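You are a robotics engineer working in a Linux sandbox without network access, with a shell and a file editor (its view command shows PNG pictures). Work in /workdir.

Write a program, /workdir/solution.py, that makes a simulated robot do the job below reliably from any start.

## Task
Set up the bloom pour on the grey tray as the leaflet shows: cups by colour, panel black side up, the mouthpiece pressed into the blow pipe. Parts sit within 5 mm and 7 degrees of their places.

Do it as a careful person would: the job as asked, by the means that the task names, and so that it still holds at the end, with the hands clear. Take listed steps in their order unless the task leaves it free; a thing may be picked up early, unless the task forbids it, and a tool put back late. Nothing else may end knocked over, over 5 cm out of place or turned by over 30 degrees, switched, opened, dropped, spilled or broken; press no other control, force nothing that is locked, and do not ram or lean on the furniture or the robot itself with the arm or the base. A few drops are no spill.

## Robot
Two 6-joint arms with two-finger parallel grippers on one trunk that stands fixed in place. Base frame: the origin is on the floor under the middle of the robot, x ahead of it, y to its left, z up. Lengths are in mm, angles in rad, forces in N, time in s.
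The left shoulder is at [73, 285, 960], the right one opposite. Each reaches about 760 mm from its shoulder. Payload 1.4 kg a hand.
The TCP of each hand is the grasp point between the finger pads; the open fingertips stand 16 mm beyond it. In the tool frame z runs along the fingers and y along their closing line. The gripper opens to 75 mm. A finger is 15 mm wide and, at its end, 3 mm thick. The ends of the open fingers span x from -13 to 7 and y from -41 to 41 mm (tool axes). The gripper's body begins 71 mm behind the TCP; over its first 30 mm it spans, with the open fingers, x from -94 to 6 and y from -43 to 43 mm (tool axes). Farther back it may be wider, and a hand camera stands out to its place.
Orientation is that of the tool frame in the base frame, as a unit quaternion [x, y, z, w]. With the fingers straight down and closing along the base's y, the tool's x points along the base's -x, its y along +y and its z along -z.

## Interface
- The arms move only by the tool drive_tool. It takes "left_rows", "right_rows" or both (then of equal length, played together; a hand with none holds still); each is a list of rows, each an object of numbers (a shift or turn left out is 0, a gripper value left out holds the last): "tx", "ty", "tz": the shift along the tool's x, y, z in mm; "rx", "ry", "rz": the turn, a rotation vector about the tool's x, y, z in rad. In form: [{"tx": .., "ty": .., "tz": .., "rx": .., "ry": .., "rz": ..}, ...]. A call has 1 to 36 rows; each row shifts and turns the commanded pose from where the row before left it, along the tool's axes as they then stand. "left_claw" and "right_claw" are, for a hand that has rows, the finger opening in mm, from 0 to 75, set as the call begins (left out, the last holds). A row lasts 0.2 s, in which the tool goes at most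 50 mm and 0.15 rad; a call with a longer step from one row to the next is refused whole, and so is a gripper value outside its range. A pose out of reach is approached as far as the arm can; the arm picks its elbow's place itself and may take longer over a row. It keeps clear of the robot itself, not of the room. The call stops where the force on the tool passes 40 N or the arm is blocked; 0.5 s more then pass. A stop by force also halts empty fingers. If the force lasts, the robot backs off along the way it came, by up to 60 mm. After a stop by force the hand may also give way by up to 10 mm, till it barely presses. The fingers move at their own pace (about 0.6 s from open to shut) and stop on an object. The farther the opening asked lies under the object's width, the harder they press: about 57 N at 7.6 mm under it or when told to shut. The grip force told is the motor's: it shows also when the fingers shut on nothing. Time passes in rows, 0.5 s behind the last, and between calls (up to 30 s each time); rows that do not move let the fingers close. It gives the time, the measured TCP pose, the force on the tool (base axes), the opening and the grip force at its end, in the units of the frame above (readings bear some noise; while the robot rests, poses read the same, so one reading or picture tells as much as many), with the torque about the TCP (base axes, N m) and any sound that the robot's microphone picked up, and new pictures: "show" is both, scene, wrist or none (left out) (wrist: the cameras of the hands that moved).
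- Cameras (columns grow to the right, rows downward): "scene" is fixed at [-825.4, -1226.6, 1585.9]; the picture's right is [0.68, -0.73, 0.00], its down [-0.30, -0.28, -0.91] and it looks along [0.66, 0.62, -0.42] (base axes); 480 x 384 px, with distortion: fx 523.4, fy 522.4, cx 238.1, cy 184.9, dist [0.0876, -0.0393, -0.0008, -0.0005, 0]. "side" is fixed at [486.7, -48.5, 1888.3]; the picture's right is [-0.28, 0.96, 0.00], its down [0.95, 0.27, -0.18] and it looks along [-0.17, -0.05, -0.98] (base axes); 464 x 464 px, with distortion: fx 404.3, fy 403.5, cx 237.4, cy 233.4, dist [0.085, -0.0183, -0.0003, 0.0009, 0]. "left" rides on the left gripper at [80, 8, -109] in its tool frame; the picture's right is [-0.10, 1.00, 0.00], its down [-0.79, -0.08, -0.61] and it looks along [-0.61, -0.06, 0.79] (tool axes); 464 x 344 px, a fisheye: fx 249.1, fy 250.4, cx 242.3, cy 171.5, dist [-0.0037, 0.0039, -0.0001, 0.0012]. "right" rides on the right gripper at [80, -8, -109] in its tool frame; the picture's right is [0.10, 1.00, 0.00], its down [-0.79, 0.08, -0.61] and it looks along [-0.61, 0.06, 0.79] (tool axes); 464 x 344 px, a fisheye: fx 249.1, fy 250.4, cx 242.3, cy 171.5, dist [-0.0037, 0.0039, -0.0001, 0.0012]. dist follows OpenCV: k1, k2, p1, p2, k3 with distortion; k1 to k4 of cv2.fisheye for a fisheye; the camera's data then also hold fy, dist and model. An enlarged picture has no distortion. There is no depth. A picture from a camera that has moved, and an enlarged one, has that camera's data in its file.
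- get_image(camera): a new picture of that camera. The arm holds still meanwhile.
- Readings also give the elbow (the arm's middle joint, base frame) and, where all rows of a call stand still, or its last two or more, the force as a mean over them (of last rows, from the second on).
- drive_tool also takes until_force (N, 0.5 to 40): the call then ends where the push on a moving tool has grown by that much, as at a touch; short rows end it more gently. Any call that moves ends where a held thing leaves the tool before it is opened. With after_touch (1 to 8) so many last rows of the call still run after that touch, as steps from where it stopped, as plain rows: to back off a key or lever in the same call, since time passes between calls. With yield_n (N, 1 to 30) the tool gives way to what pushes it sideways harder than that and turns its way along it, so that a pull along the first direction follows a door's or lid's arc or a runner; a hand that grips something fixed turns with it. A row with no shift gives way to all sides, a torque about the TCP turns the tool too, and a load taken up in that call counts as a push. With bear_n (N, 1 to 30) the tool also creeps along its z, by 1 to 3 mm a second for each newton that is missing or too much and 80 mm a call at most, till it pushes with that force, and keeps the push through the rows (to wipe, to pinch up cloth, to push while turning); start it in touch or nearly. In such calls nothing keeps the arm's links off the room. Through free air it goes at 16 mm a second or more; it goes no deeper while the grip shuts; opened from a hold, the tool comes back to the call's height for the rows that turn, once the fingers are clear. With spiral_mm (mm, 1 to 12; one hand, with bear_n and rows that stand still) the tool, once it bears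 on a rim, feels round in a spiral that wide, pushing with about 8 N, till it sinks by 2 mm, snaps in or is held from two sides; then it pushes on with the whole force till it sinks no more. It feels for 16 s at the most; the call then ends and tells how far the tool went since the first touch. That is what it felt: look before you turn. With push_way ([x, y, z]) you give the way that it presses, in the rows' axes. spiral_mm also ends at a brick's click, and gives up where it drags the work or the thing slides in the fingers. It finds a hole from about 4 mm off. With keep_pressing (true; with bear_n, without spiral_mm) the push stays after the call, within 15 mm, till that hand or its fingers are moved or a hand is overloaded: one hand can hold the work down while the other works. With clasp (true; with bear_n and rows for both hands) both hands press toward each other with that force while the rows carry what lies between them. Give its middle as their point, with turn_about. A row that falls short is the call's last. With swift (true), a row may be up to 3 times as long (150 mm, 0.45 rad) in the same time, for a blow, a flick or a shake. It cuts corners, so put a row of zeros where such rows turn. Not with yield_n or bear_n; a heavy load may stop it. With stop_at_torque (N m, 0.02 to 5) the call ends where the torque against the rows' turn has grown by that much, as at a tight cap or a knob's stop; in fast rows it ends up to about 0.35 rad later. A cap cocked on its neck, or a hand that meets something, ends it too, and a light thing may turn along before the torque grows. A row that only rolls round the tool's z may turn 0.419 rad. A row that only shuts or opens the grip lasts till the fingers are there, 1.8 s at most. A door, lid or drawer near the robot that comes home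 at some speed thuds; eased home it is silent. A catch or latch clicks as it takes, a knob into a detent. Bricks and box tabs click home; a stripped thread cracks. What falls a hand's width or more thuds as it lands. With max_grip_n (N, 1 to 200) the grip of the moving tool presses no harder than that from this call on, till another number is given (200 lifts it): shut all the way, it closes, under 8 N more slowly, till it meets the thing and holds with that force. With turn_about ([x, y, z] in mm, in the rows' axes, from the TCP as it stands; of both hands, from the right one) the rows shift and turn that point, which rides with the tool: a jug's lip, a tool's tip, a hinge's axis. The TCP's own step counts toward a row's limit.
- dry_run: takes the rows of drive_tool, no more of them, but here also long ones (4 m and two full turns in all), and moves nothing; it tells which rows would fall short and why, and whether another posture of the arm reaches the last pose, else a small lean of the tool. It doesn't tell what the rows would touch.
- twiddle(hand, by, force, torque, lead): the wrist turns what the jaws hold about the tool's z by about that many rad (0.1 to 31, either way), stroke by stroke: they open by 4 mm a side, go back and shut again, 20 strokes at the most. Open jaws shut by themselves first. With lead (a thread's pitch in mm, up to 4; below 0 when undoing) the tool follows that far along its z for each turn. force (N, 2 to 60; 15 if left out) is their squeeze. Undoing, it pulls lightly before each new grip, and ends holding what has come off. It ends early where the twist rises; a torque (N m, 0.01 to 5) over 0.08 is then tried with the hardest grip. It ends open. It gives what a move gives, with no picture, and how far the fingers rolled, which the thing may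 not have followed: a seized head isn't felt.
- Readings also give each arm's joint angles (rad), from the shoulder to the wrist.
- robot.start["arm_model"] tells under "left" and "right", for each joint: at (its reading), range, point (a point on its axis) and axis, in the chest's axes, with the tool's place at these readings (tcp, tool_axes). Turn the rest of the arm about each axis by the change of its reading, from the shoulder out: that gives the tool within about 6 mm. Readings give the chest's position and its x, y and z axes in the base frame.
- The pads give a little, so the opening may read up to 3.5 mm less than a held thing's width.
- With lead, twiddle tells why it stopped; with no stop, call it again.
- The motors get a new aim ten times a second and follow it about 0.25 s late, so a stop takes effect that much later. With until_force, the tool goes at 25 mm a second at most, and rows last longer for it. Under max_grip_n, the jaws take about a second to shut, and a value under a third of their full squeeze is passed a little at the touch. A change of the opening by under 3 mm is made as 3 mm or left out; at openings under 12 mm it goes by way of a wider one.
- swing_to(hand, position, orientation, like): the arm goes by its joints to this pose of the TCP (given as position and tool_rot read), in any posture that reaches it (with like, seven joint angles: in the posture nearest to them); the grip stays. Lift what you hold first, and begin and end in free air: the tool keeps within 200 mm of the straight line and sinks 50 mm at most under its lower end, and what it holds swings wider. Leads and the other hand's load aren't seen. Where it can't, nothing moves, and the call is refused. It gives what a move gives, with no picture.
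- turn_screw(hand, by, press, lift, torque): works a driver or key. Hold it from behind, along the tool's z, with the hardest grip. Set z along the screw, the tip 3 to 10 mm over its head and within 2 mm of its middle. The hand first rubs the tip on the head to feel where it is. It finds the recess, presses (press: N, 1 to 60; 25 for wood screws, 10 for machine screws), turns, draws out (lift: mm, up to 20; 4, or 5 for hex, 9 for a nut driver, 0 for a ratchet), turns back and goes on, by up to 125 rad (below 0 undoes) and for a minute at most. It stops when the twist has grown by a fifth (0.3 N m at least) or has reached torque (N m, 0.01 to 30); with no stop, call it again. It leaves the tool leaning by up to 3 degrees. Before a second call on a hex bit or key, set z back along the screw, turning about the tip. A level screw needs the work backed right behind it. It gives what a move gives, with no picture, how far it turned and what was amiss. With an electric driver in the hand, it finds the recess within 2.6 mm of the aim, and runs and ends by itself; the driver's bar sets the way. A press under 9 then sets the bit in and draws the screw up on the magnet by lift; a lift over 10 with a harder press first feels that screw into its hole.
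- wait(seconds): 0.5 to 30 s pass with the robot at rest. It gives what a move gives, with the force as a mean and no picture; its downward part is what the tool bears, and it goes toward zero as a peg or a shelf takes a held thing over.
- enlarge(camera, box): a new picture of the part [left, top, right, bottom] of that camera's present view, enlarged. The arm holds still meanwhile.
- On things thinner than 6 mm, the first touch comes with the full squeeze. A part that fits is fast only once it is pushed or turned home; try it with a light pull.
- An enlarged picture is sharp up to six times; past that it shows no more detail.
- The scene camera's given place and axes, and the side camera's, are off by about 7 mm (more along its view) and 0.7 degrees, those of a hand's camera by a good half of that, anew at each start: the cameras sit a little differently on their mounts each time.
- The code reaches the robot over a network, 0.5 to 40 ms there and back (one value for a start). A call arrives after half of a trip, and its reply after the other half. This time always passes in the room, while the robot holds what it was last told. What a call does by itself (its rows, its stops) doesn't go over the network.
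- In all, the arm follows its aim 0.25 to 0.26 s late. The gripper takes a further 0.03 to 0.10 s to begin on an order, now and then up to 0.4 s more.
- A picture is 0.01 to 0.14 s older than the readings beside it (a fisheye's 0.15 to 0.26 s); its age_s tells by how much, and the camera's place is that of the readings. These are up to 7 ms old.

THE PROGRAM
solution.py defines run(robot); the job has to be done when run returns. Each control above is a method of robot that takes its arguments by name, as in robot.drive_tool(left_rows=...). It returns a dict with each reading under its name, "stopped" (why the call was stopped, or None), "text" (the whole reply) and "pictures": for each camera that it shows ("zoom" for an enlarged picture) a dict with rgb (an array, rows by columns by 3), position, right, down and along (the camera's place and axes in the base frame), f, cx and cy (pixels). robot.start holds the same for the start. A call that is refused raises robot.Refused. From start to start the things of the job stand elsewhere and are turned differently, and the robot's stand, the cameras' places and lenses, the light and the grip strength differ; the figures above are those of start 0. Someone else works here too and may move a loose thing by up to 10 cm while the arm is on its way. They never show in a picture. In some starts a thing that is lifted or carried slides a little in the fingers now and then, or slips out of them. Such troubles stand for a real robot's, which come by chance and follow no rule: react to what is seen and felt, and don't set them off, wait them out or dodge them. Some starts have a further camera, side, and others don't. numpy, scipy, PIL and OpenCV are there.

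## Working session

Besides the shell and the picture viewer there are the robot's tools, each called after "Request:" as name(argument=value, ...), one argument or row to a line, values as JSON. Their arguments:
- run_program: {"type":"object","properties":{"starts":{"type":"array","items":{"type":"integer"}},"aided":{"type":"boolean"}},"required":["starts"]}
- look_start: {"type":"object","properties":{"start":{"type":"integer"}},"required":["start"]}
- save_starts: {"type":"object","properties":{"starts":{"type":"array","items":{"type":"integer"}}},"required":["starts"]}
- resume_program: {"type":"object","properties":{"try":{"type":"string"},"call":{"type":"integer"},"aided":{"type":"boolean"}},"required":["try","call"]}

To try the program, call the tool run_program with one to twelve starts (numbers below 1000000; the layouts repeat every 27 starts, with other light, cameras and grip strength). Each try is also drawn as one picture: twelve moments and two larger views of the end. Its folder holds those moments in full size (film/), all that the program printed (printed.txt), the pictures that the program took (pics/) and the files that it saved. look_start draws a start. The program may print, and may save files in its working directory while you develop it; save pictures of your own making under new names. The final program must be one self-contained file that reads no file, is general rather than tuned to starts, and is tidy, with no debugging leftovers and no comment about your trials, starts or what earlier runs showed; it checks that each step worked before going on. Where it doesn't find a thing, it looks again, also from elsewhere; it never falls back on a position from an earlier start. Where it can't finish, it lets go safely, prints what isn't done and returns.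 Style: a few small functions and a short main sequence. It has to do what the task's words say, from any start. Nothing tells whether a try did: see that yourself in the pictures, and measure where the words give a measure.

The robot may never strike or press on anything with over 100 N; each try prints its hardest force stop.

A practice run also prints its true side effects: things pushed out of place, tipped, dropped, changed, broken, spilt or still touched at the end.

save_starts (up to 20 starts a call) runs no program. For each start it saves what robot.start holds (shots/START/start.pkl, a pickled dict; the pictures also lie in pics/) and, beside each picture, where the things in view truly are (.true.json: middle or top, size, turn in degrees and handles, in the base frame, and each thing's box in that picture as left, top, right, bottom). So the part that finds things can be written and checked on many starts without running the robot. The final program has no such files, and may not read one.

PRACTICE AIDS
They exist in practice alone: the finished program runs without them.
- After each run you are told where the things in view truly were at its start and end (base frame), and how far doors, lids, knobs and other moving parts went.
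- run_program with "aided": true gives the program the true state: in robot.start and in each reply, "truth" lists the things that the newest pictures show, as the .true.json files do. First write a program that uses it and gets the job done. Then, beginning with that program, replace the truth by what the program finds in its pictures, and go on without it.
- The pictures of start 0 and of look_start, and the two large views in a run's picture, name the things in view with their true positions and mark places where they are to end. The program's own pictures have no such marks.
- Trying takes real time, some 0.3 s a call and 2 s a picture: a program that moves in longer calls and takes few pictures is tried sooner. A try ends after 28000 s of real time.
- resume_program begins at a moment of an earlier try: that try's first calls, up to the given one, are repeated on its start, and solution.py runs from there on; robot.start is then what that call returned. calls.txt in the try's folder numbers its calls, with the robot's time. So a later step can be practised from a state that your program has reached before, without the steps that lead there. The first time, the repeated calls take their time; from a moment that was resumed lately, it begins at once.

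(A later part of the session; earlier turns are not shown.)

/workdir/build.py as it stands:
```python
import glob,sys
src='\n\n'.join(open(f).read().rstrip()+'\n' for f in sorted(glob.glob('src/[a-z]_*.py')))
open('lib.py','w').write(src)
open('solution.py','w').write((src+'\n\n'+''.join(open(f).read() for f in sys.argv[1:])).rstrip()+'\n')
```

```bash
cd /workdir && cat src/f_find.py
```

```text
# ---------------------------------------------------------------- looking, and finding the tray and the parts

def find_tray(bench, hand):
    """Finds the tray under the hand, and so gives the arm's model its first correction."""
    for position, yaw in (((220, -200, 40), -20), ((280, -260, 50), -40), ((200, -120, 50), 0)):
        hand.move(hand.own(position, yaw, 0))
        hand.find_fingers()
        view, offsets, guesses = hand.picture(), grid_offsets(140, 180, 5), []
        for turned in turn(2, np.radians(np.arange(-12, 13, 3))):
            scores = match_scores(view, placed(bench.marks.outline(view.pose[:3, 3])[::4], turned), 3, offsets)
            guesses.append((scores.max(), shift(offsets[scores.argmax()]) @ turned))
        pose = max(guesses, key=lambda guess: guess[0])[1]
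        for _ in range(2):
            fit = Fit([view], bench.marks, pose, doubt(20, 5), (), WIDE)
            pose = fit.pose
        if fit.seen > 150 and fit.share > 0.55:
            weight, camera = np.linalg.inv(doubt(3, 1)), inverse(pose) @ view.pose
            for k in range(4):
                hand.learn(weight, weight @ step_between(np.eye(4), hand.camera @ inverse(camera)), doubt(8 / 2 ** k, 3 / 2 ** k))
            hand.calibrate([view], bench.marks, (), FIT_NOISE)
            return
    raise Trouble("the tray was not found")


def look(bench, hand, points=np.zeros((0, 3))):
    """A picture, and an enlargement of the points if it shows them; both correct the arm's model."""
    views = [hand.picture()]
    if len(shown := points[views[0].holds(views[0].pixels(points), -10)]) > 1:
        views.append(hand.picture(shown))
    for view in views:
        view.screens += [solid.at(inverse(view.pose)) for solid in bench.robot_parts(hand)]
    bench.follow_loads()
    hand.calibrate(views, bench.marks, bench.solids(), FIT_NOISE)
    bench.follow_loads()
    standing = [thing for thing in bench.things if thing.kind in (CUP, POT, BOTTLE) and thing.steady]
    hand.calibrate(views[:1], together(standing), bench.solids(*standing) + bench.fixtures, doubt(0.8, 0.15))
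    for view in views:
        view.pose = hand.camera
    bench.follow_loads()
    return views


def together(things):
    shape = Shape()
    for thing in things:
        shape.add(thing.shape, thing.pose)
    return shape


SIGHT = np.array([-0.34, 0.0, 0.94])


def go_to_see(bench, hand, points, distance, earlier=(), *without):
    """Takes the hand to where it sees the points and the tray well, away from the places of earlier views."""
    middle = np.mean(points, 0)
    turns = np.array([pointing(yaw, pitch) for yaw in ALL_ROUND for pitch in np.radians((-30, -15, 0, 15, 30, 45))])
    poses = np.vstack([shift(middle) @ turns @ shift(-share * distance * SIGHT - hand.mount[:3, 3]) for share in (0.85, 1, 1.2)])
    poses = poses[bench.slack(hand, poses, hand.gap, bench.obstacles(hand)) > 10]
    marks, solids, costs = bench.marks.outline(900 * Z)[::12, POINT], bench.solids(*without) + bench.robot_parts(hand), []
    for pose in poses:
        hand.lens.pose = pose @ hand.mount
        eye = hand.lens.pose[:3, 3]
        shown, tray = (np.mean(hand.lens.shows(each, 10) & ~hidden(each, eye, solids, 0)) for each in (points, marks))
        sameness = sum(np.exp(-np.linalg.norm(eye - view.pose[:3, 3]) / 90) for view in earlier)
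        effort = np.linalg.norm(step_between(hand.pose, pose) * np.repeat((1, 150), 3)) / 1500
        slant = 1 - unit(eye - middle)[2]
        costs.append(2 * sameness + effort + 2 * slant + np.linalg.norm(eye - middle) / distance - 2 * min(0.4, tray) - 3 * shown)
    for pose in poses[np.argsort(costs)[:5]]:
        try:
            bench.travel(hand, pose)
        except NoWay:
            continue
        return
    raise NoWay(f"the {hand.side} arm finds no place to look from")


def look_over(bench, hand, spot, half, earlier, *without):
    """A picture of a square of the board."""
    go_to_see(bench, hand, patch(spot, half), 220 + half, earlier, *without)
    return look(bench, hand)[0]


def patch(middle, half):
    return grid_offsets(half, half, half / 2) + (*middle[:2], 20)


def explore(bench, hand):
    """Calibrates the arm over the tray, and returns views of its side of the board."""
    find_tray(bench, hand)
    views = []
    for x, y in ((0, 0), (0, 60), (-60, 290), (60, 290), (-60, 310), (80, 310)):
        views.append(look_over(bench, hand, (x, y * hand.sign), 105, views))
    bench.park(hand)
    return views


TILE = 45


def within_sight(views, point):
    return [view for view in views if np.linalg.norm(view.pose[:3, 3] - point) < 520]


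def likely_poses(views, shape, tiles, yaws, others):
    """For each tile and yaw the pose where the shape matches the views best; the best come first."""
    offsets, guesses = grid_offsets(TILE // 2 - 1, TILE // 2 - 1, 3), []
    for tile, yaw in itertools.product(tiles, yaws):
        pose, scores = shift(tile) @ turn(2, yaw), np.zeros(len(offsets))
        for view in within_sight(views, tile):
            edges = visible_edges(view, shape, pose, others)
            sparse = edges[::len(edges) // 60 + 1]
            if len(edges):
                scores += match_scores(view, placed(sparse, pose), 2, offsets) * len(edges) / len(sparse)
        guesses.append((-scores.max(), shift(offsets[scores.argmax()]) @ pose))
    return [pose for _, pose in sorted(guesses, key=lambda guess: guess[0])]


def search(bench, views, kind, shape, tiles, count, *without):
    """The poses of up to `count` upright things of a shape, apart from the things already known."""
    others, tried, found = bench.solids(*without), [np.full(3, np.inf)], []
    taken = [thing.pose[:3, 3] for thing in bench.things if thing not in without]
    yaws = np.arange(0, np.pi, np.pi / 5) if kind in (PANEL, STICK) else [0]
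    for pose in likely_poses(views, shape, tiles, yaws, others):
        if len(tried) <= 2 * count + 6 and np.linalg.norm(np.array(tried) - pose[:3, 3], axis=1).min() > 9:
            tried.append(pose[:3, 3])
            near = within_sight(views, pose[:3, 3])
            fit = Fit(near, shape, pose, doubt((5, 5, 0.5), (0.3, 0.3, 15)), others)
            fit = Fit(near, shape, fit.pose, doubt((5, 5, 0.5), (0.3, 0.3, 15)), others)
            match = pose_scores(near, shape, fit.pose, np.zeros((1, 6)), others, 0.5)[0]
            if fit.seen > 60 and fit.share > 0.55 and match > 0.28 * fit.expected:
                found.append((match * fit.share, upright(fit.pose)))
    poses = []
    for _, pose in sorted(found, key=lambda each: -each[0]):
        if len(poses) < count and all(np.linalg.norm(pose[:3, 3] - spot) > 22 for spot in taken):
            poses.append(pose)
            taken.append(pose[:3, 3])
    return poses


LID_COLOURS = {"yellow": (0.9, 0.9, 0.2), "pink": (0.85, 0.2, 0.45), "purple": (0.4, 0.25, 0.75),
               "white": (1, 1, 1), "black": (0.2, 0.2, 0.2)}


def lid_colour(bench, views, cup):
    """The colour of the lid's middle against its white rim, from the views that glint least."""
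    ratios = []
    for view in within_sight(views, cup.pose[:3, 3]):
        circles = [carry(cup.pose, radius * spokes(24) + 50 * Z) for radius in (15.5, 22)]
        shown = view.shows(circles[1]) & ~hidden(circles[1], view.pose[:3, 3], bench.solids(cup), 1)
        if shown.mean() > 0.6:
            middle, rim = (np.median(view.colours(view.pixels(circle[shown])), 0) for circle in circles)
            ratios.append(middle / rim)
    return np.percentile(ratios, 25, axis=0) if ratios else np.full(3, 0.6)


def with_slot_found(views, pose, others):
    """The pose of a cup, turned to where the views from above show its slot."""
    steps = np.outer(np.radians(sorted(range(-90, 90, 3), key=abs)), np.r_[0, 0, 0, Z])
    steep = [view for view in views if unit(view.pose[:3, 3] - carry(pose, [50 * Z])[0])[2] > 0.3]
    return pose @ moved_by(steps[pose_scores(steep, slot_shape(), pose, steps, others, 0.8).argmax()])


def name_cups(bench, views):
    cups = bench.all(CUP)
    colours = np.array([lid_colour(bench, views, cup) for cup in cups])
    for k, paint in zip(*linear_sum_assignment(((colours[:, None] - list(LID_COLOURS.values())) ** 2).sum(2))):
        cup = cups[k]
        cup.paint = list(LID_COLOURS)[paint]
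        cup.shape = cup_shape(cup.paint, slot=True)
        cup.put(with_slot_found(within_sight(views, cup.pose[:3, 3]), cup.pose, bench.solids(cup)))


def reconcile(bench, views):
    """Lets the views and the things found in them correct each other."""
    landmarks = together(bench.things).add(bench.marks)
    for view in views:
        if (fit := Fit([view], landmarks, np.eye(4), doubt(2, 0.4), bench.holders)).good:
            view.pose = inverse(fit.pose) @ view.pose
    for thing in bench.things:
        near = within_sight(views, thing.pose[:3, 3])
        if thing.kind is STICK:
            follow_holder(bench, near, thing)
        elif (fit := Fit(near, thing.shape, thing.pose, doubt((2, 2, 0.2), (0.2, 0.2, 4)), bench.solids(thing))).good:
            thing.put(upright(fit.pose))


def find_things(bench, views, tiles):
    """Adds the things that are still missing, as far as the views show them; tells whether all are there."""
    for kind in KINDS * 2:
        if (missing := kind.count - len(bench.all(kind))):
            shape = Shape().add(kind.shape).add(kind.holder or Shape())
            height = -min((solid.low[2] for solid in shape.solids))
            for pose in search(bench, views, kind, kind.shape if height else shape, tiles + height * Z, missing):
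                bench.add(Thing(kind, pose))
            reconcile(bench, views)
    return all(len(bench.all(kind)) == kind.count for kind in KINDS)


def survey(bench):
    """Finds the tray and every part, with more views of the board for as long as a part is missing."""
    views = [view for hand in bench.hands for view in explore(bench, hand)]
    tiles = grid_offsets(4 * TILE, 10 * TILE, TILE)
    beside_tray = tiles[np.abs(tiles[:, 1]) > 150]
    for y in (380, 230, 300, 80, None):
        if find_things(bench, views, beside_tray if y == 380 else tiles):
            name_cups(bench, views)
            bench.unexplored = []
            return
        for hand in bench.hands if y else ():
            for x in (-100, 100):
                views.append(look_over(bench, hand, (x, y * hand.sign), 70, views))
            bench.park(hand)
    raise Trouble("not found: " + ", ".join(kind.name for kind in KINDS if len(bench.all(kind)) < kind.count))


# ---------------------------------------------------------------- keeping track of the parts

def outline_points(thing):
    return carry(thing.pose, thing.kind.skin)


def follow_holder(bench, views, stick):
    """A stick's own outline tells little of its turn, but the holder that it stands in does."""
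    foot = carry(stick.pose, [15 * Z])
    others = [solid for solid in bench.solids() if solid.distance(foot)[0] > 0 or solid in stick.solids]
    fit = best_fit(views, STICK.holder, upright(stick.pose), doubt((2.5, 2.5, 1), (0.3, 0.3, 6)), others)
    if fit.good:
        stick.put(upright(fit.pose))


def refit(bench, views, thing):
    """Measures a resting thing anew, near where it was; returns the fit."""
    others, wobble = bench.solids(thing) + bench.fixtures, thing.kind.wobble
    if thing.kind is STICK and not (thing.place and thing.place.base):
        follow_holder(bench, views, thing)
    spread = doubt((2.5, 2.5, 1), (wobble, wobble, 0.7 if thing.kind is STICK else 5))
    fit = best_fit(views, thing.shape, thing.pose, spread, others)
    if fit.good and thing.kind is CUP:
        turned = with_slot_found(views, fit.pose, others)
        fit = Fit(views, thing.shape, turned, doubt(1, (0.2, 0.2, 4)), others)
    if fit.good:
        thing.put(fit.pose)
        thing.steady = True
    return fit


def measure_hold(bench, views, hand):
    """Measures how the thing sits in the fingers; it can slide along the pads and swing about their line."""
    thing = hand.held
    squeeze = np.diag([1, 0.95 if thing.kind is POT else 1, 1, 1])
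    shape = Shape().add(thing.shape, squeeze @ hand.hold)
    spread = doubt(3, 1.2) if thing.kind is PANEL else doubt((1.5, 0.6, 1.5), (0.8, 2.5, 1))
    fit = best_fit(views, shape, hand.pose, spread, bench.solids(thing) + bench.fixtures)
    if fit.seen > 20 and fit.share > 0.35:
        hand.hold = inverse(hand.pose) @ fit.pose @ hand.hold
        thing.put(hand.pose @ hand.hold)
    return fit


def relocate(bench, thing):
    """Looks for a thing that is not where it was: around that place first, then all over the board."""
    last, views, thing.steady = thing.pose[:3, 3] * (1, 1, 0), [], False
    height = 55 if thing.kind is PANEL else 0
    bench.unexplored = [Solid(box(last - (130, 130, 0), last + (130, 130, height + np.ptp(thing.kind.corners[:, 2]))))]
    tiles = grid_offsets(4 * TILE, 10 * TILE, TILE)
    tiles[:, 2] = height or ground_height(tiles)
    hands = sorted(bench.hands, key=lambda hand: -hand.sign * last[1])
    looks = [(hands[0], last)] * 3 + [(hand, (x, y * hand.sign)) for hand in hands for y in (300, 60) for x in (-70, 70)]
    for count, (hand, spot) in enumerate(looks):
        bench.park(bench.other(hand))
        views.append(look_over(bench, hand, spot, 100, views, thing))
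        near = tiles[np.linalg.norm(tiles - last, axis=1) < (170 if count < 3 else 1000)]
        shape = cup_shape(thing.paint) if thing.kind is CUP else thing.shape
        for pose in search(bench, views, thing.kind, shape, near, 1, thing) if count else ():
            thing.put(pose)
            thing.place, bench.unexplored = None, []
            refit(bench, views, thing)
            return
    raise Lost(f"the {thing} was not found again")
```

```bash
cd /workdir && cat src/g_plan.py src/h_work.py src/i_main.py
```

```text
# ---------------------------------------------------------------- choosing hands and grasps

HOVER = 16.0
EASY, SECOND_LEG = 22.0, 6.0


@dataclass
class Stances:
    """For each grasp of a kind, relative to the resting thing: where the fingers shut or open, and where they pass."""
    costs: np.ndarray
    tools: np.ndarray
    entries: np.ndarray


def stances(bench, hand, thing, rest, place, spins, gap, height):
    """The best posture at a thing resting there, for each grasp; the cost is infinite where room lacks."""
    kind = thing.kind
    variants = [(spin @ tools, spin @ entries, cost) for spin in turn(2, np.arange(spins) * 2 * np.pi / spins)
                for tools, entries, cost in kind.postures(kind.tools, place)]
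    tools, entries, extra = (np.array(column) for column in zip(*variants))
    obstacles, slack = bench.obstacles(hand, thing), np.full(tools.shape[:2], AMPLE)
    passing = [rest @ entries @ shift(-share * kind.back * Z) for share in (1, 0.5, 0)]
    for poses in [rest @ tools, raised(rest @ tools, height), raised(rest @ tools, height / 2), *passing]:
        left = slack >= TIGHT
        slack[left] = np.minimum(slack[left], bench.slack(hand, poses[left], gap, obstacles))
    costs = np.where(slack >= TIGHT, 60 / (np.abs(slack) + 2), np.inf) + extra[:, None]
    costs += 0.5 * np.abs(hand.angles_for(rest @ tools)[..., 5])
    best = costs.argmin(0), np.arange(len(kind.tools))
    return Stances(costs[best], tools[best], entries[best])


def taking(bench, thing, place=None):
    """Both hands' stances for taking the thing from where it is, or from a place."""
    rest, kind = thing.pose if place is None else place.pose, thing.kind
    return {hand: stances(bench, hand, thing, rest, place or thing.place, 1, kind.opening, kind.lift) for hand in bench.hands}


def leaving(bench, thing, place):
    kind = thing.kind
    return {hand: stances(bench, hand, thing, place.pose, place, kind.spins, kind.release, place.depth + HOVER)
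            for hand in bench.hands}


class Leg:
    """One hand takes a thing from a resting pose and brings it to a place, by the best grasp not ruled out."""

    def __init__(self, thing, rest, place, starts, ends):
        self.thing, self.rest, self.place, self.starts, self.ends = thing, rest, place, starts, ends
        self.costs = np.array([starts[hand].costs + ends[hand].costs + thing.kind.costs for hand in starts]) + thing.shunned
        self.select()

    def select(self):
        side, grasp = self.choice = np.unravel_index(self.costs.argmin(), self.costs.shape)
        self.cost, self.hand, self.grasp = self.costs.min(), list(self.starts)[side], self.thing.kind.tools[grasp]
        start, end = self.starts[self.hand], self.ends[self.hand]
        self.take, self.come, self.leave, self.go = (poses[grasp] for poses in (start.tools, start.entries, end.tools, end.entries))

    def undone(self):
        """The leg that puts the thing back where it was taken."""
        leg = copy.copy(self)
        leg.place, leg.leave, leg.go = Place(self.rest, self.thing.kind.lift - HOVER, 1.0), self.take, self.come
        return leg

    def has_route(self, bench):
        kind = self.thing.kind
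        lifted, above = raised(self.rest @ self.take, kind.lift), raised(self.place.pose @ self.leave, self.place.depth + HOVER)
        try:
            bench.route(self.hand, lifted, above, kind.width, self.thing, inverse(self.grasp))
            return True
        except NoWay:
            self.costs[self.choice] = np.inf
            self.select()
            return False


def total(legs):
    return sum(leg.cost + SECOND_LEG for leg in legs) - SECOND_LEG


def stops(bench, thing, place):
    """Places where the thing may be put down on its way, to be taken anew."""
    if thing.kind is STICK:
        taken = [stick.pose[:3, 3] for stick in bench.all(STICK)]
        return [Place(pose, 30, 0.4) for pose in bench.stick_holders if np.linalg.norm(taken - pose[:3, 3], axis=1).min() > 15]
    if thing.kind is PANEL:
        return [Place(place.pose @ shift((x, 0, 0)) @ turn(2, yaw)) for x in (0, 30) for yaw in (-0.3, 0.0, 0.4)]
    spots = grid_offsets(140, 375, 25)
    spots[:, 2] = ground_height(spots)
    room = np.min([solid.distance(spots + 6 * Z) for solid in bench.solids(thing) + bench.fixtures], 0)
    spots = bench.random.permutation(spots[room > np.abs(thing.kind.corners[:, :2]).max() + 8])
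    return [] if thing.kind.holder else [Place(shift(spot) @ turn(2, bench.random.uniform(0, np.pi))) for spot in spots[:24]]


def choose(bench, pairs):
    """The easiest way, as one or two legs, to bring one of the things to its place."""
    starts = {thing: taking(bench, thing) for thing in dict(pairs)}
    ends = {pair: leaving(bench, *pair) for pair in pairs}
    ways = [[Leg(thing, thing.pose, place, starts[thing], ends[thing, place])] for thing, place in pairs]
    detours = ([Leg(thing, thing.pose, stop, starts[thing], leaving(bench, thing, stop)),
                Leg(thing, stop.pose, place, taking(bench, thing, stop), ends[thing, place])]
               for thing, place in pairs for stop in stops(bench, thing, place))
    for _ in range(30):
        if min(map(total, ways)) > EASY:
            ways.extend(detours)
        way = min(ways, key=total)
        if np.isinf(total(way)):
            break
        if all(leg.has_route(bench) for leg in way):
            return way
    raise Trouble(f"no way to bring the {pairs[0][0]} to its place")
# ---------------------------------------------------------------- taking and putting down

def is_gone(bench, views, thing):
    fit = best_fit(views, thing.shape, thing.pose, doubt(1.5, 0.5), bench.solids(thing) + bench.fixtures)
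    return fit.expected > 70 and fit.share < 0.35


def check_around(bench, hand, thing):
    """Measures the thing and its neighbours; where one has been moved, finds it and gives up the plan."""
    planned = thing.pose
    views = look(bench, hand, outline_points(thing))
    near = [other for other in bench.things if np.linalg.norm(other.pose[:3, 3] - planned[:3, 3]) < 200]
    gone = [] if refit(bench, views, thing).good else [thing]
    gone += [other for other in near if other is not thing and other.kind.holder is None and is_gone(bench, views[:1], other)]
    for each in gone:
        relocate(bench, each)
    step = step_between(planned, thing.pose)
    if gone or np.linalg.norm(step[:2]) > 8 or abs(step[5]) > 0.2:
        raise Trouble(f"things have been moved near the {thing}")


def withdraw(hand, pose, kind):
    """Takes the open fingers by way of a pose straight back from a thing."""
    hand.creep(pose)
    hand.creep(pose @ shift(-0.5 * kind.back * Z))
    hand.move(pose @ shift(-kind.back * Z), pace=12)


def take_hold(hand, kind, entry, grasp):
    """Shuts the fingers at the grasp. That would crack a thin pot, so there they are set and wedged down its taper."""
    if kind is not POT:
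        if hand.creep(grasp, 1.5):
            hand.grip(0, kind.force)
    elif hand.creep(entry, 1.5):
        hand.grip(kind.width + 4)
        hand.grip(kind.width)
        for _ in range(16):
            height = hand.pose[2, 3] - grasp[2, 3]
            if hand.squeeze >= kind.force or height < -6:
                break
            hand.nudge(hand.angles_for(raised(grasp, height - 2.2)), rows=6)
        hand.slacken()


def pick(bench, leg):
    hand, thing, kind = leg.hand, leg.thing, leg.thing.kind
    bench.park(bench.other(hand))
    hand.grip(kind.opening)
    bench.travel(hand, thing.pose @ leg.come @ shift(-kind.back * Z))
    check_around(bench, hand, thing)
    hand.creep(thing.pose @ leg.come @ shift((5 - kind.back) * Z))
    if hand.creep(thing.pose @ leg.come, 2) and refit(bench, [hand.picture(outline_points(thing))], thing).good:
        take_hold(hand, kind, thing.pose @ leg.come, thing.pose @ leg.take)
    taken = hand.pose
    if not (hand.grips(kind.width) and hand.creep(raised(taken, kind.lift - 12))):
        hand.creep(taken)
        hand.grip(kind.opening)
        withdraw(hand, thing.pose @ leg.come, kind)
        raise Trouble(f"the {thing} was not lifted")
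    along_pads = step_between(taken, thing.pose @ leg.take) * (1, 0, 1, 0, 1, 0)
    hand.held, hand.hold, thing.steady = thing, moved_by(along_pads) @ inverse(leg.grasp), False
    hand.move(raised(taken, kind.lift), rests=0)


def watcher_for(bench, hand):
    """The hand whose camera shows the held thing: the panel lies edge-on to that of its own hand."""
    if hand.held.kind is not PANEL:
        return hand
    bench.follow_loads()
    go_to_see(bench, bench.other(hand), outline_points(hand.held), 300, (), hand.held)
    return bench.other(hand)


def look_over_place(bench, hand, watcher, place):
    """Measures the held thing and what is to take it."""
    thing = hand.held
    bench.follow_loads()
    mouth = carry(place.pose, 14 * spokes(8) + place.depth * Z)
    views = look(bench, watcher, np.vstack([outline_points(thing), mouth]))
    if place.base:
        refit(bench, views, place.base)
    if not measure_hold(bench, views, hand).share > 0.35:
        raise Trouble(f"the {thing} is not seen in the fingers")


def put(bench, leg):
    hand, thing, kind, place = leg.hand, leg.thing, leg.thing.kind, leg.place
    posture = leg.leave @ inverse(leg.grasp)

    def goal(height):
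        return raised(place.pose @ posture @ inverse(hand.hold), height)

    def lower(height, tolerance=3.0, on_the_way=3.0):
        return hand.creep(goal(height), tolerance, hand.hold[:3, 3], on_the_way)

    bench.travel(hand, goal(place.depth + HOVER))
    watcher = watcher_for(bench, hand)
    for _ in range(4):
        look_over_place(bench, hand, watcher, place)
        lower(place.depth + 5, 1.5)
        look_over_place(bench, hand, watcher, place)
        lower(place.depth + 2, place.tolerance)
        entered = lower(max(0, place.depth - 6), 2 * place.tolerance, 1.5 * place.tolerance)
        if entered and (lower(5) and hand.press_home() if place.snaps else lower(-1)):
            break
        lower(place.depth + HOVER)
    else:
        raise Trouble(f"the {thing} does not go into its place")
    away = hand.pose @ inverse(leg.leave) @ leg.go
    thing.put(place.pose @ turn(2, heading(posture)))
    hand.grip(kind.release)
    hand.held, thing.place = None, place
    withdraw(hand, away, kind)
    if not refit(bench, look(bench, watcher, outline_points(thing)), thing).good:
        relocate(bench, thing)


def misfit(thing, place):
    """How far (mm) the thing's middle is from its place, and by how much (degrees) it is turned or leans."""
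    pose = inverse(place.pose) @ thing.pose
    middle = thing.kind.corners[:, 2].max() / 2 * Z
    turned = (heading(pose) + np.pi / 2) % np.pi - np.pi / 2 if thing.kind.spins == 2 else 0
    return np.linalg.norm(carry(pose, [middle]) - middle), np.degrees(np.hypot(turned, lean(pose)))


def sits(thing, place):
    return thing.paint == place.paint and bool(np.all(np.less(misfit(thing, place), (3.8, 5.5))))


def empty(bench, kind, places):
    return [place for place in places if not any(sits(thing, place) for thing in bench.all(kind))]


def next_way(bench, kind, places):
    """The legs for the next thing of a kind: one that has just missed its place, or else the easiest.

    Sticks go to the hardest place first, since each one hems in its neighbours.
    """
    free = [thing for thing in bench.all(kind) if not any(sits(thing, place) for place in places)]
    pairs = [(thing, place) for thing in free for place in empty(bench, kind, places) if thing.paint == place.paint]
    astray = [pair for pair in pairs if misfit(*pair)[0] < 30]
    if kind is STICK and not astray:
        return max((choose(bench, [(thing, place) for thing in free]) for place in empty(bench, kind, places)), key=total)
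    return choose(bench, astray or pairs)


def bring(bench, leg):
    """Carries out a leg; where that fails, the grasp is given up and the thing put back or found again."""
    hand, thing = leg.hand, leg.thing
    try:
        pick(bench, leg)
        put(bench, leg)
    except Trouble as trouble:
        print(trouble)
        thing.shunned[leg.choice] += 6
        if hand.held and has_lost(bench, hand):
            bench.follow_loads()
            hand.held = None
            hand.grip(75)
            relocate(bench, thing)
        elif hand.held:
            put(bench, leg.undone())
    for each in (bench.other(hand), hand):
        bench.park(each)


def has_lost(bench, hand):
    return not hand.grips(hand.held.kind.width) or not measure_hold(bench, look(bench, hand), hand).share > 0.35


def fill(bench, kind, places):
    """Brings the things of one kind to their places."""
    for _ in range(3 * len(places) + 4):
        if not empty(bench, kind, places):
            return
        bring(bench, next_way(bench, kind, places)[0])
    raise Trouble(f"not every {kind.name} sits in its place")
# ---------------------------------------------------------------- the job

def leaflet_steps(bench):
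    """Each kind of part with its places, in the order of the leaflet."""
    pipe, = bench.all(PIPE)
    return [(CUP, [Place(shift(at), 15, paint=paint) for paint, at in RINGS.items()]),
            (BOTTLE, [Place(shift(BOTTLE_RING), 16.5, 0.7)]),
            (POT, [Place(shift(at), 10) for at in DISCS]),
            (PANEL, [Place(shift(PANEL_PLACE))]),
            (STICK, [Place(shift(3 * Z) @ turn(2, np.pi / 2), 47, 0.8, cup) for cup in bench.all(CUP)]),
            (PIPE, [Place(shift(SOCKET), 40, 0.8)]),
            (MOUTHPIECE, [Place(shift(128 * Z), 18, 0.6, pipe, snaps=True)])]


def inspect(bench):
    """Looks over the tray from both sides, and finds anew what is not where it was put."""
    views = []
    for hand in bench.hands:
        views += [look_over(bench, hand, (x, 50 * hand.sign), 90, views) for x in (-50, 80)]
        bench.park(hand)
    refit(bench, views, *bench.all(PANEL))
    for thing in [thing for thing in bench.things if is_gone(bench, views, thing)]:
        relocate(bench, thing)


def not_done(bench):
    """The kinds of parts that do not yet fill their places."""
    if bench.unexplored and not bench.all(PIPE):
        return KINDS
    return [kind for kind, places in leaflet_steps(bench) if empty(bench, kind, places)]


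def give_up(bench):
    """Sets down what a hand still holds, as far as that goes, and takes both hands away."""
    for hand in bench.hands:
        with contextlib.suppress(Trouble, Lost, hand.robot.Refused):
            if hand.held:
                hand.move(raised(hand.pose, -outline_points(hand.held)[:, 2].min()), pace=4)
                hand.held = None
                hand.grip(75)
            bench.park(hand)


def run(robot):
    bench = Bench([Hand(robot, side) for side in ("left", "right")])
    try:
        for hand in reversed(bench.hands):
            hand.move(hand.rest, rests=0)
        survey(bench)
        for _ in range(3):
            for kind, places in leaflet_steps(bench):
                fill(bench, kind, places)
            inspect(bench)
            if not not_done(bench):
                print("The bloom pour is set up.")
                return
    except (Trouble, Lost, robot.Refused) as trouble:
        print("Giving up:", trouble)
        give_up(bench)
    print("Not done:", ", ".join(kind.name for kind in not_done(bench)))
```

```bash
cd /workdir && cat src/c_vision.py; cat x/dbg.py x/s2.py mk.sh; cat ed.py
```

```text
# ---------------------------------------------------------------- fitting outlines to pictures

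FINE, WIDE = (3.0, 2.0, 1.2, 0.8, 0.5, 0.4), (8.0, 6.0, 4.0, 3.0, 2.0, 1.2, 0.8, 0.5)


class View:
    """A picture, its lens, the camera's pose, and in the camera's frame the robot's parts that screen it."""

    def __init__(self, picture, pose, screens=()):
        self.screens = screens
        self.rgb = picture["rgb"]
        self.images = {}
        self.focal = np.array([picture["f"], picture.get("fy", picture["f"])])
        self.middle = np.array([picture["cx"], picture["cy"]])
        self.fisheye = picture["dist"] if picture.get("model") == "fisheye" else None
        self.size = np.array(self.rgb.shape[1::-1])
        self.pose = pose

    def pixels(self, points):
        local = (points - self.pose[:3, 3]) @ self.pose[:3, :3]
        if self.fisheye is None:
            scale = 1 / np.maximum(local[..., 2], 1e-3)
        else:
            radius = np.hypot(local[..., 0], local[..., 1]) + 1e-9
            angle = np.arctan2(radius, local[..., 2])
            scale = angle * np.polyval([*self.fisheye[::-1], 1], angle ** 2) / radius
        return local[..., :2] * scale[..., None] * self.focal + self.middle

    def scale(self, points):
        """Pixels for each mm at these points."""
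        return self.focal[0] / np.median(np.linalg.norm(points - self.pose[:3, 3], axis=1))

    def holds(self, pixels, border=3):
        return ((pixels > border) & (pixels < self.size - 1 - border)).all(-1)

    def shows(self, points, border=3):
        screened = hidden(carry(inverse(self.pose), points), np.zeros(3), self.screens, 1.0)
        return self.holds(self.pixels(points), border) & ~screened

    def colours(self, pixels, blur=1.15):
        if blur not in self.images:
            self.images[blur] = cv2.GaussianBlur(self.rgb.astype(np.float32), (0, 0), 0.6 * blur)
        grid = np.clip(pixels, -9, 2000).astype(np.float32).reshape(-1, pixels.shape[-2], 2)
        parts = [cv2.remap(self.images[blur], grid[k:k + 30000], None, cv2.INTER_LINEAR, borderMode=cv2.BORDER_REPLICATE)
                 for k in range(0, len(grid), 30000)]
        return np.concatenate(parts).reshape(pixels.shape[:-1] + (3,))

    def trace(self, edges):
        """Pixels of edge points and the directions across the edges, pointing out of the thing."""
        points = edges[..., POINT]
        pixels = self.pixels(points)
        along = unit(self.pixels(points + 0.1 * edges[..., ALONG]) - pixels)
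        across = along[..., ::-1] * (1, -1)
        outward = self.pixels(points + 0.1 * edges[..., OUTWARD]) - pixels
        return pixels, across * np.where((across * outward).sum(-1, keepdims=True) < 0, -1, 1)

    def find_edges(self, edges, spread):
        """For each edge point: the offset (px) of the likeliest edge in the picture, and whether there is one."""
        pixels, across = self.trace(edges)
        reach = int(2.5 * spread) + 2
        offsets = np.arange(-reach, reach + 0.1, 0.5)
        line = pixels[:, None] + offsets[:, None] * across[:, None]
        beside = across[:, None, ::-1] * (1, -1)
        profile = sum(self.colours(line + k * beside) for k in (-1, 0, 1)) / 3
        step = contrast(profile[:, :-2] - profile[:, 2:], edges[:, None, TONE])
        low, mid, high = step[:, :-2], step[:, 1:-1], step[:, 2:]
        merit = np.where((mid >= low) & (mid > high) & (mid > FAINTEST_EDGE), mid, 0) ** 0.5
        merit = merit * np.exp(-0.5 * (offsets[2:-2] / spread) ** 2)
        best = (np.arange(len(edges)), merit.argmax(1))
        fine = 0.25 * (low - high)[best] / np.minimum((low - 2 * mid + high)[best], -1e-6)
        found = merit[best] > 0
        return np.where(found, offsets[2:-2][best[1]] + fine, 0), found, across


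FAINTEST_EDGE = 2.0


def contrast(difference, tone):
    """A colour step in the expected sense, or its plain size where no sense is expected."""
    return np.where(tone.any(-1), (difference * tone).sum(-1), np.linalg.norm(difference, axis=-1) / 1.7)


def hidden(points, eye, solids, margin):
    """Which points have one of the solids between them and the eye."""
    blocked = np.zeros(len(points), bool)
    balls = np.array([solid.ball for solid in solids]).reshape(-1, 4) - (*eye, -2)
    passing = (balls[:, :3] ** 2).sum(1) - (unit(points - eye) @ balls[:, :3].T) ** 2 < balls[:, 3] ** 2
    for solid, near in zip(solids, passing.T):
        if near.any():
            start = points[near] @ solid.planes[:, :3].T + solid.planes[:, 3] - margin
            slope = solid.planes @ np.r_[eye, 1] - margin - start
            cut = -start / np.where(np.abs(slope) < 1e-9, 1e-9, slope)
            enter, leave = np.where(slope < 0, cut, 0).max(1), np.where(slope >= 0, cut, 1).min(1)
            blocked[near] |= np.maximum(enter, 0) < leave
    return blocked


def visible_edges(view, shape, pose, others):
    """The shape's edges that this view should show, in the shape's own frame."""
    eye = (inverse(pose) @ view.pose)[:3, 3]
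    edges = shape.outline(eye)
    edges = edges[view.shows(carry(pose, edges[:, POINT]))]
    edges = edges[~hidden(edges[:, POINT], eye, shape.solids, -0.4)]
    return edges[~hidden(carry(pose, edges[:, POINT]), view.pose[:3, 3], others, 0.8)]


class Fit:
    """Moves a shape from a guessed pose until its outline lies on the edges in the views.

    `doubt` is the covariance of the guess in the shape's frame; `others` are solids that may hide it.
    The result holds the pose, the share of the outline that was seen, and what the edges tell.
    """

    def __init__(self, views, shape, guess, doubt, others=(), spreads=FINE, start=np.zeros(6)):
        self.pose, self.step = guess @ moved_by(start), start
        prior = np.linalg.inv(doubt)
        for count, spread in enumerate(spreads):
            if count % 2 == 0:
                outlines = [visible_edges(view, shape, self.pose, others) for view in views]
            rows = [self.measure(view, edges, guess, spread) for view, edges in zip(views, outlines) if len(edges)]
            if not rows:
                self.expected = self.seen = self.share = 0
                return
            slopes, offsets, found, widths = (np.concatenate(part) for part in zip(*rows))
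            offsets = offsets + slopes @ self.step
            for _ in range(4):
                trust = found / (1 + ((offsets - slopes @ self.step) / widths) ** 2) ** 2
                weighted = slopes.T * trust / (1 + 3 * widths ** 2)
                self.weight, self.pull = weighted @ slopes, weighted @ offsets
                self.step = np.linalg.solve(self.weight + prior, self.pull)
            self.pose = guess @ moved_by(self.step)
        self.expected, self.seen = len(trust), int((trust > 0.25).sum())
        self.share = self.seen / self.expected

    @property
    def good(self):
        return self.seen > 20 and self.share > 0.5

    def measure(self, view, edges, guess, spread):
        points = carry(self.pose, edges[:, POINT])
        width = max(1.0, spread * view.scale(points))
        offsets, found, across = view.find_edges(placed(edges, self.pose), width)
        nudged = guess @ moved_by(self.step + 1e-4 * np.eye(6))
        slopes = ((view.pixels(carry(nudged, edges[:, POINT])) - view.pixels(points)) * across).sum(-1).T / 1e-4
        return slopes, offsets, found, np.full(len(edges), 0.7 * width)


def doubt(shifts, turns):
    """A covariance from standard deviations in mm and degrees."""
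    return np.diag(np.r_[np.broadcast_to(shifts, 3), np.radians(np.broadcast_to(turns, 3))] ** 2)


def match_scores(view, edges, blur, offsets=np.zeros((1, 3))):
    """How well placed edges match the picture, summed over each set of edges or for each offset; `blur` in px."""
    across = blur * view.trace(edges)[1]
    pixels = view.pixels(edges[..., POINT] + offsets[:, None])
    step, drift = (contrast(view.colours(pixels - way, blur) - view.colours(pixels + way, blur), edges[..., TONE])
                   for way in (across, across[..., ::-1] * (1, -1)))
    return ((step - np.abs(drift)) / (np.hypot(step, drift) + 8) * view.holds(pixels)).sum(-1)


def pose_scores(views, shape, pose, steps, others, grain):
    """How well the shape matches at each step from the pose, judged with a blur of `grain` mm."""
    scores = np.zeros(len(steps))
    for view in views:
        edges = visible_edges(view, shape, pose, others)
        if len(edges):
            sparse = edges[::len(edges) // 90 + 1]
            blur = max(1.2, round(grain * view.scale(carry(pose, sparse[:, POINT]))))
            scores += match_scores(view, placed(sparse, pose @ moved_by(steps)), blur) * len(edges) / len(sparse)
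    return scores


def best_fit(views, shape, guess, spread, others):
    """A fit near the guess or, where that is poor, a clearly better one from the best of many poses farther off."""
    fits = [Fit(views, shape, guess, spread, others)]
    if fits[0].share < 0.7 and fits[0].expected > 20:
        steps = np.random.default_rng(0).multivariate_normal(np.zeros(6), 6 * spread, 2500)
        for start in steps[np.argsort(-pose_scores(views, shape, guess, steps, others, 2.5))[:3]]:
            fits.append(Fit(views, shape, guess, 6 * spread, others, start=start))
    return max(fits, key=lambda each: each.seen * each.share * (1.3 if each is fits[0] else 1))


def grid_offsets(half_x, half_y, step):
    x, y = np.meshgrid(np.arange(-half_x, half_x + 0.1, step), np.arange(-half_y, half_y + 0.1, step))
    return np.stack([x.ravel(), y.ravel(), 0 * x.ravel()], 1)


import pickle, time, sys, traceback
np.set_printoptions(precision=1, suppress=True, linewidth=200)
LOG=[]; DEG=np.array([1,1,1,57.3,57.3,57.3]); T0=time.time(); CALLS=[0]; BENCH=[]
def P(x,y,z,yaw=0,pitch=0): return shift((x,y,z))@pointing(np.radians(yaw),np.radians(pitch))
TRUTH=[]; TIMES={}; DBG=open('dbg.txt','w')
def dbg(*a): print(*a,file=DBG,flush=True)
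class Counted:
    def __init__(s,r): s.r=r; s.start=r.start; s.Refused=r.Refused
    def __getattr__(s,n):
        def f(**k):
            t=time.time()
            try: a=getattr(s.r,n)(**k); CALLS[0]+=1; TIMES[n]=TIMES.get(n,0)+np.array([1,time.time()-t])
            except s.Refused as e: CALLS[0]+=1; dbg('   REFUSED',CALLS[0],n,str(e)[:200]); raise
            if 'truth' in a and n in('get_image','enlarge'): TRUTH[:]=a['truth']
            if a.get('stopped'): dbg('   STOP',CALLS[0],a['stopped'])
            if 'out of reach' in a.get('text',''): dbg('   REACH',CALLS[0],a['text'][a['text'].find('out of reach'):][:160])
            if n in('drive_tool','swing_to'):
                for line in a['text'].split('\n'):
                    if line and not line.startswith(('left_','right_','time_s','chest','stopped','left joints allow','right joints allow','stops so far')) and 'out of reach' not in line: dbg('   TEXT',CALLS[0],line[:250])
            return a
        return f
def wrap(owner,name,after):
    old=getattr(owner,name) if not isinstance(owner,dict) else owner[name]
    def new(*a,**k):
        r=old(*a,**k); after(r,*a,**k); return r
    new.__name__=name
    if isinstance(owner,dict): owner[name]=new
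    else: setattr(owner,name,new)
def _pic(v,self,around=None):
    f=sys._getframe(1); names=[]
    while f and len(names)<4:
        if f.f_code.co_name not in('new','look','<listcomp>'): names.append(f.f_code.co_name)
        f=f.f_back
    LOG.append(dict(tag='<'.join(names),side=self.side,v=v,tool=self.pose,angles=self.angles,gap=self.gap,mount=self.mount,held=str(self.held),hold=self.hold,t=self.reply['time_s'],call=CALLS[0],things=snap()))
def snap(): return [(t.kind.name,t.paint,t.pose) for t in BENCH[0].things] if BENCH else []
def resnap():
    for l in LOG[-2:]:
        if l['t']==LOG[-1]['t']: l['things']=snap()
wrap(Hand,'picture',_pic)
wrap(Bench,'__init__',lambda r,self,*a: BENCH.append(self))
def fs(f): return f'{f.seen}/{f.share:.2f}'
wrap(Hand,'calibrate',lambda f,self,*a: f.expected and dbg(f'  #{len(LOG)-1} cal{"" if a[3] is FIT_NOISE else 2} {self.side[0]} {fs(f)}',f.step*DEG))
_creep=Hand.creep
def creep(self,goal,tol=3.0,point=np.zeros(3),*a):
    c=CALLS[0]; start=self.pose; TR.clear(); r=_creep(self,goal,tol,point,*a)
    p0,p1=carry(start,[point])[0],carry(goal,[point])[0]; u=unit(p1-p0); d=np.array([carry(T,[point])[0]-p0 for T in TR]); w=np.linalg.norm(d-np.outer(d@u,u),axis=1).max() if len(TR) else 0
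    dbg(f'  creep {np.linalg.norm(p1-p0):.0f}mm n{CALLS[0]-c}','' if r else 'FAIL',carry(self.pose,[point])[0]-p1,f'w{w:.1f} f{np.linalg.norm(self.reply[self.side+"_force"]):.0f}'); return r
Hand.creep=creep; TR=[]
wrap(Hand,'nudge',lambda r,self,*a,**k: TR.append(self.pose))
wrap(Hand,'grip',lambda r,self,o,*a: dbg(f"  grip {o:.0f} -> {self.gap:.1f} {self.reply[self.side+'_grasp_force']:.1f}N z {self.pose[2,3]:.1f}"))
MOVES=[]
def _fr(r,self,aims): MOVES.append(dict(side=self.side,aims=aims,motors=self.motor_angles(),held=str(self.held),t=self.reply['time_s'],force=self.reply[self.side+'_force'],gap=self.gap,squeeze=self.squeeze,torque=self.reply[self.side+'_wrist_torque'],call=CALLS[0],leads=self.leads.copy(),stopped=self.reply['stopped']))
wrap(Hand,'follow_readings',_fr)
G=globals()
def terr(t):
    h=BENCH[0].hands[1]; d=np.round((np.array([47.7,73.1])-h.errors[PLACE][:2])/50)*50; o=np.r_[d+(342.3,-3.1),729]
    mid={'cup':25,'bottle':42,'pot':30,'panel':3,'stick':65,'pipe':73}.get(t.kind.name)
    c=[x for x in TRUTH if t.kind.name in x['name'] and (not t.paint or t.paint in x['name'])]
    if not c or mid is None: return ''
    p=carry(t.pose,[mid*Z])[0]+o; x=min(c,key=lambda x:np.linalg.norm(p-x['centre'])); return 'ERR'+str(p-x['centre'])
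wrap(G,'refit',lambda f,b,v,t: (dbg(f'  #{len(LOG)-1} refit {t} {fs(f)}',f.step*DEG,'->',t.pose[:3,3],f'yaw {np.degrees(heading(t.pose)):.0f} lean {np.degrees(lean(t.pose)):.1f}',terr(t)),resnap()))
wrap(G,'measure_hold',lambda f,b,v,h: (dbg(f'  #{len(LOG)-1} hold {fs(f)}',f.step*DEG,terr(h.held)),resnap()))
def _way(legs,b,*a):
    save(b)
    for l in legs:
        T=l.rest@l.take; y=T[:3,1]
        dbg(f"== call {CALLS[0]} t{time.time()-T0:.0f} {l.hand.side} {l.thing} {l.rest[:2,3]} -> {l.place.pose[:3,3]} cost {l.cost:.0f} yaw {np.degrees(np.arctan2(-y[0],y[1])):.0f} pitch {np.degrees(np.arccos(-T[2,2])):.0f} h {l.grasp[2,3]:.0f}")
wrap(G,'next_way',_way)
wrap(G,'take_hold',lambda r,h,*a: dbg(f'  took {h.gap} {h.squeeze}N z {h.pose[2,3]:.0f}'))
wrap(G,'put',lambda r,b,l: dbg(f'  PUT {l.thing} misfit',np.round(misfit(l.thing,l.place),1)))
_relocate=relocate
def relocate(b,t): dbg(f'  RELOCATE {t}'); _relocate(b,t); dbg(f'  found {t}',t.pose[:3,3])
HAND_KEYS=('errors','covariance','leads','aim','angles','mount')
def save(b):
    st=dict(hands=[{k:getattr(h,k) for k in HAND_KEYS} for h in b.hands],things=[(t.kind.name,t.paint,t.pose,t.place and (b.things.index(t.place.base) if t.place.base else -1)) for t in b.things],
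            holders=[(s.corners,s.planes) for s in b.holders],stick_holders=b.stick_holders,replies=[{k:v for k,v in h.reply.items() if k!='pictures'} for h in b.hands],start=START[0],calls=CALLS[0])
    pickle.dump(st,open(f'state{CALLS[0]}.pkl','wb'))
START=[]
def make_bench(robot,state=None):
    robot=Counted(robot)
    if state: st=pickle.load(open(state,'rb')); robot.start=st['start']; CALLS[0]=st['calls']
    START.append(robot.start)
    b=Bench([Hand(robot,s) for s in ('left','right')])
    if state:
        for h,d,r in zip(b.hands,st['hands'],st['replies']): h.__dict__.update(d); h.reply=r
        for n,p,pose,placed_ in st['things']:
            t=Thing([k for k in KINDS if k.name==n][0],pose); t.paint=p; t.place=None if placed_ is None or placed_ is False else Place(pose)
            if p: t.shape=cup_shape(p,True)
            b.things.append(t)
        for t in b.all(STICK):
            for c in b.all(CUP):
                if t.place and np.linalg.norm((t.pose-c.pose)[:2,3])<15: t.place.base=c; t.place.offset=inverse(c.pose)@t.pose
        b.holders=[Solid(*s) for s in st['holders']]; b.stick_holders=st['stick_holders']; b.unexplored=[]
    return b
def dump():
    for l in LOG:
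        l['view']={k:x for k,x in l.pop('v').__dict__.items() if k!='images'}; l['view']['screens']=[(s.corners.astype('f4'),s.planes.astype('f4')) for s in l['view']['screens']]
    pickle.dump((LOG,[(h.errors,h.leads) for h in BENCH[0].hands]),open('log.pkl','wb')); pickle.dump(MOVES,open('moves.pkl','wb'))
STATE=None
STEPS=[]
_run=run
def run(robot):
    try:
        if not STATE: START.append(robot.start); _run(Counted(robot))
        else:
            bench=make_bench(robot,STATE)
            for k in STEPS: fill(bench,*leaflet_steps(bench)[k])
            if 6 in STEPS: inspect(bench); print(not_done(bench))
    except Exception: traceback.print_exc(limit=-3)
    finally: dump(); print('real',round(time.time()-T0),'cpu',round(time.process_time()))
#!/bin/bash
# mk.sh STATE|None "steps"
cd /workdir
S=$1; [ "$S" != None ] && S="'/workdir/runs/$1'"
sed -i "s#^STATE=.*#STATE=$S#; s#^STEPS=.*#STEPS=[$2]#" x/s2.py
python build.py x/dbg.py x/s2.py; date
def sub(f,a,b):
    f={'a':'src/a_geometry.py','b':'src/b_shapes.py','c':'src/c_vision.py','d':'src/d_hand.py','e':'src/e_bench.py','f':'src/f_find.py','g':'src/g_plan.py','h':'src/h_work.py','i':'src/i_main.py'}.get(f,f)
    s=open(f).read(); assert s.count(a)==1,(f,a,s.count(a)); open(f,'w').write(s.replace(a,b))
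```

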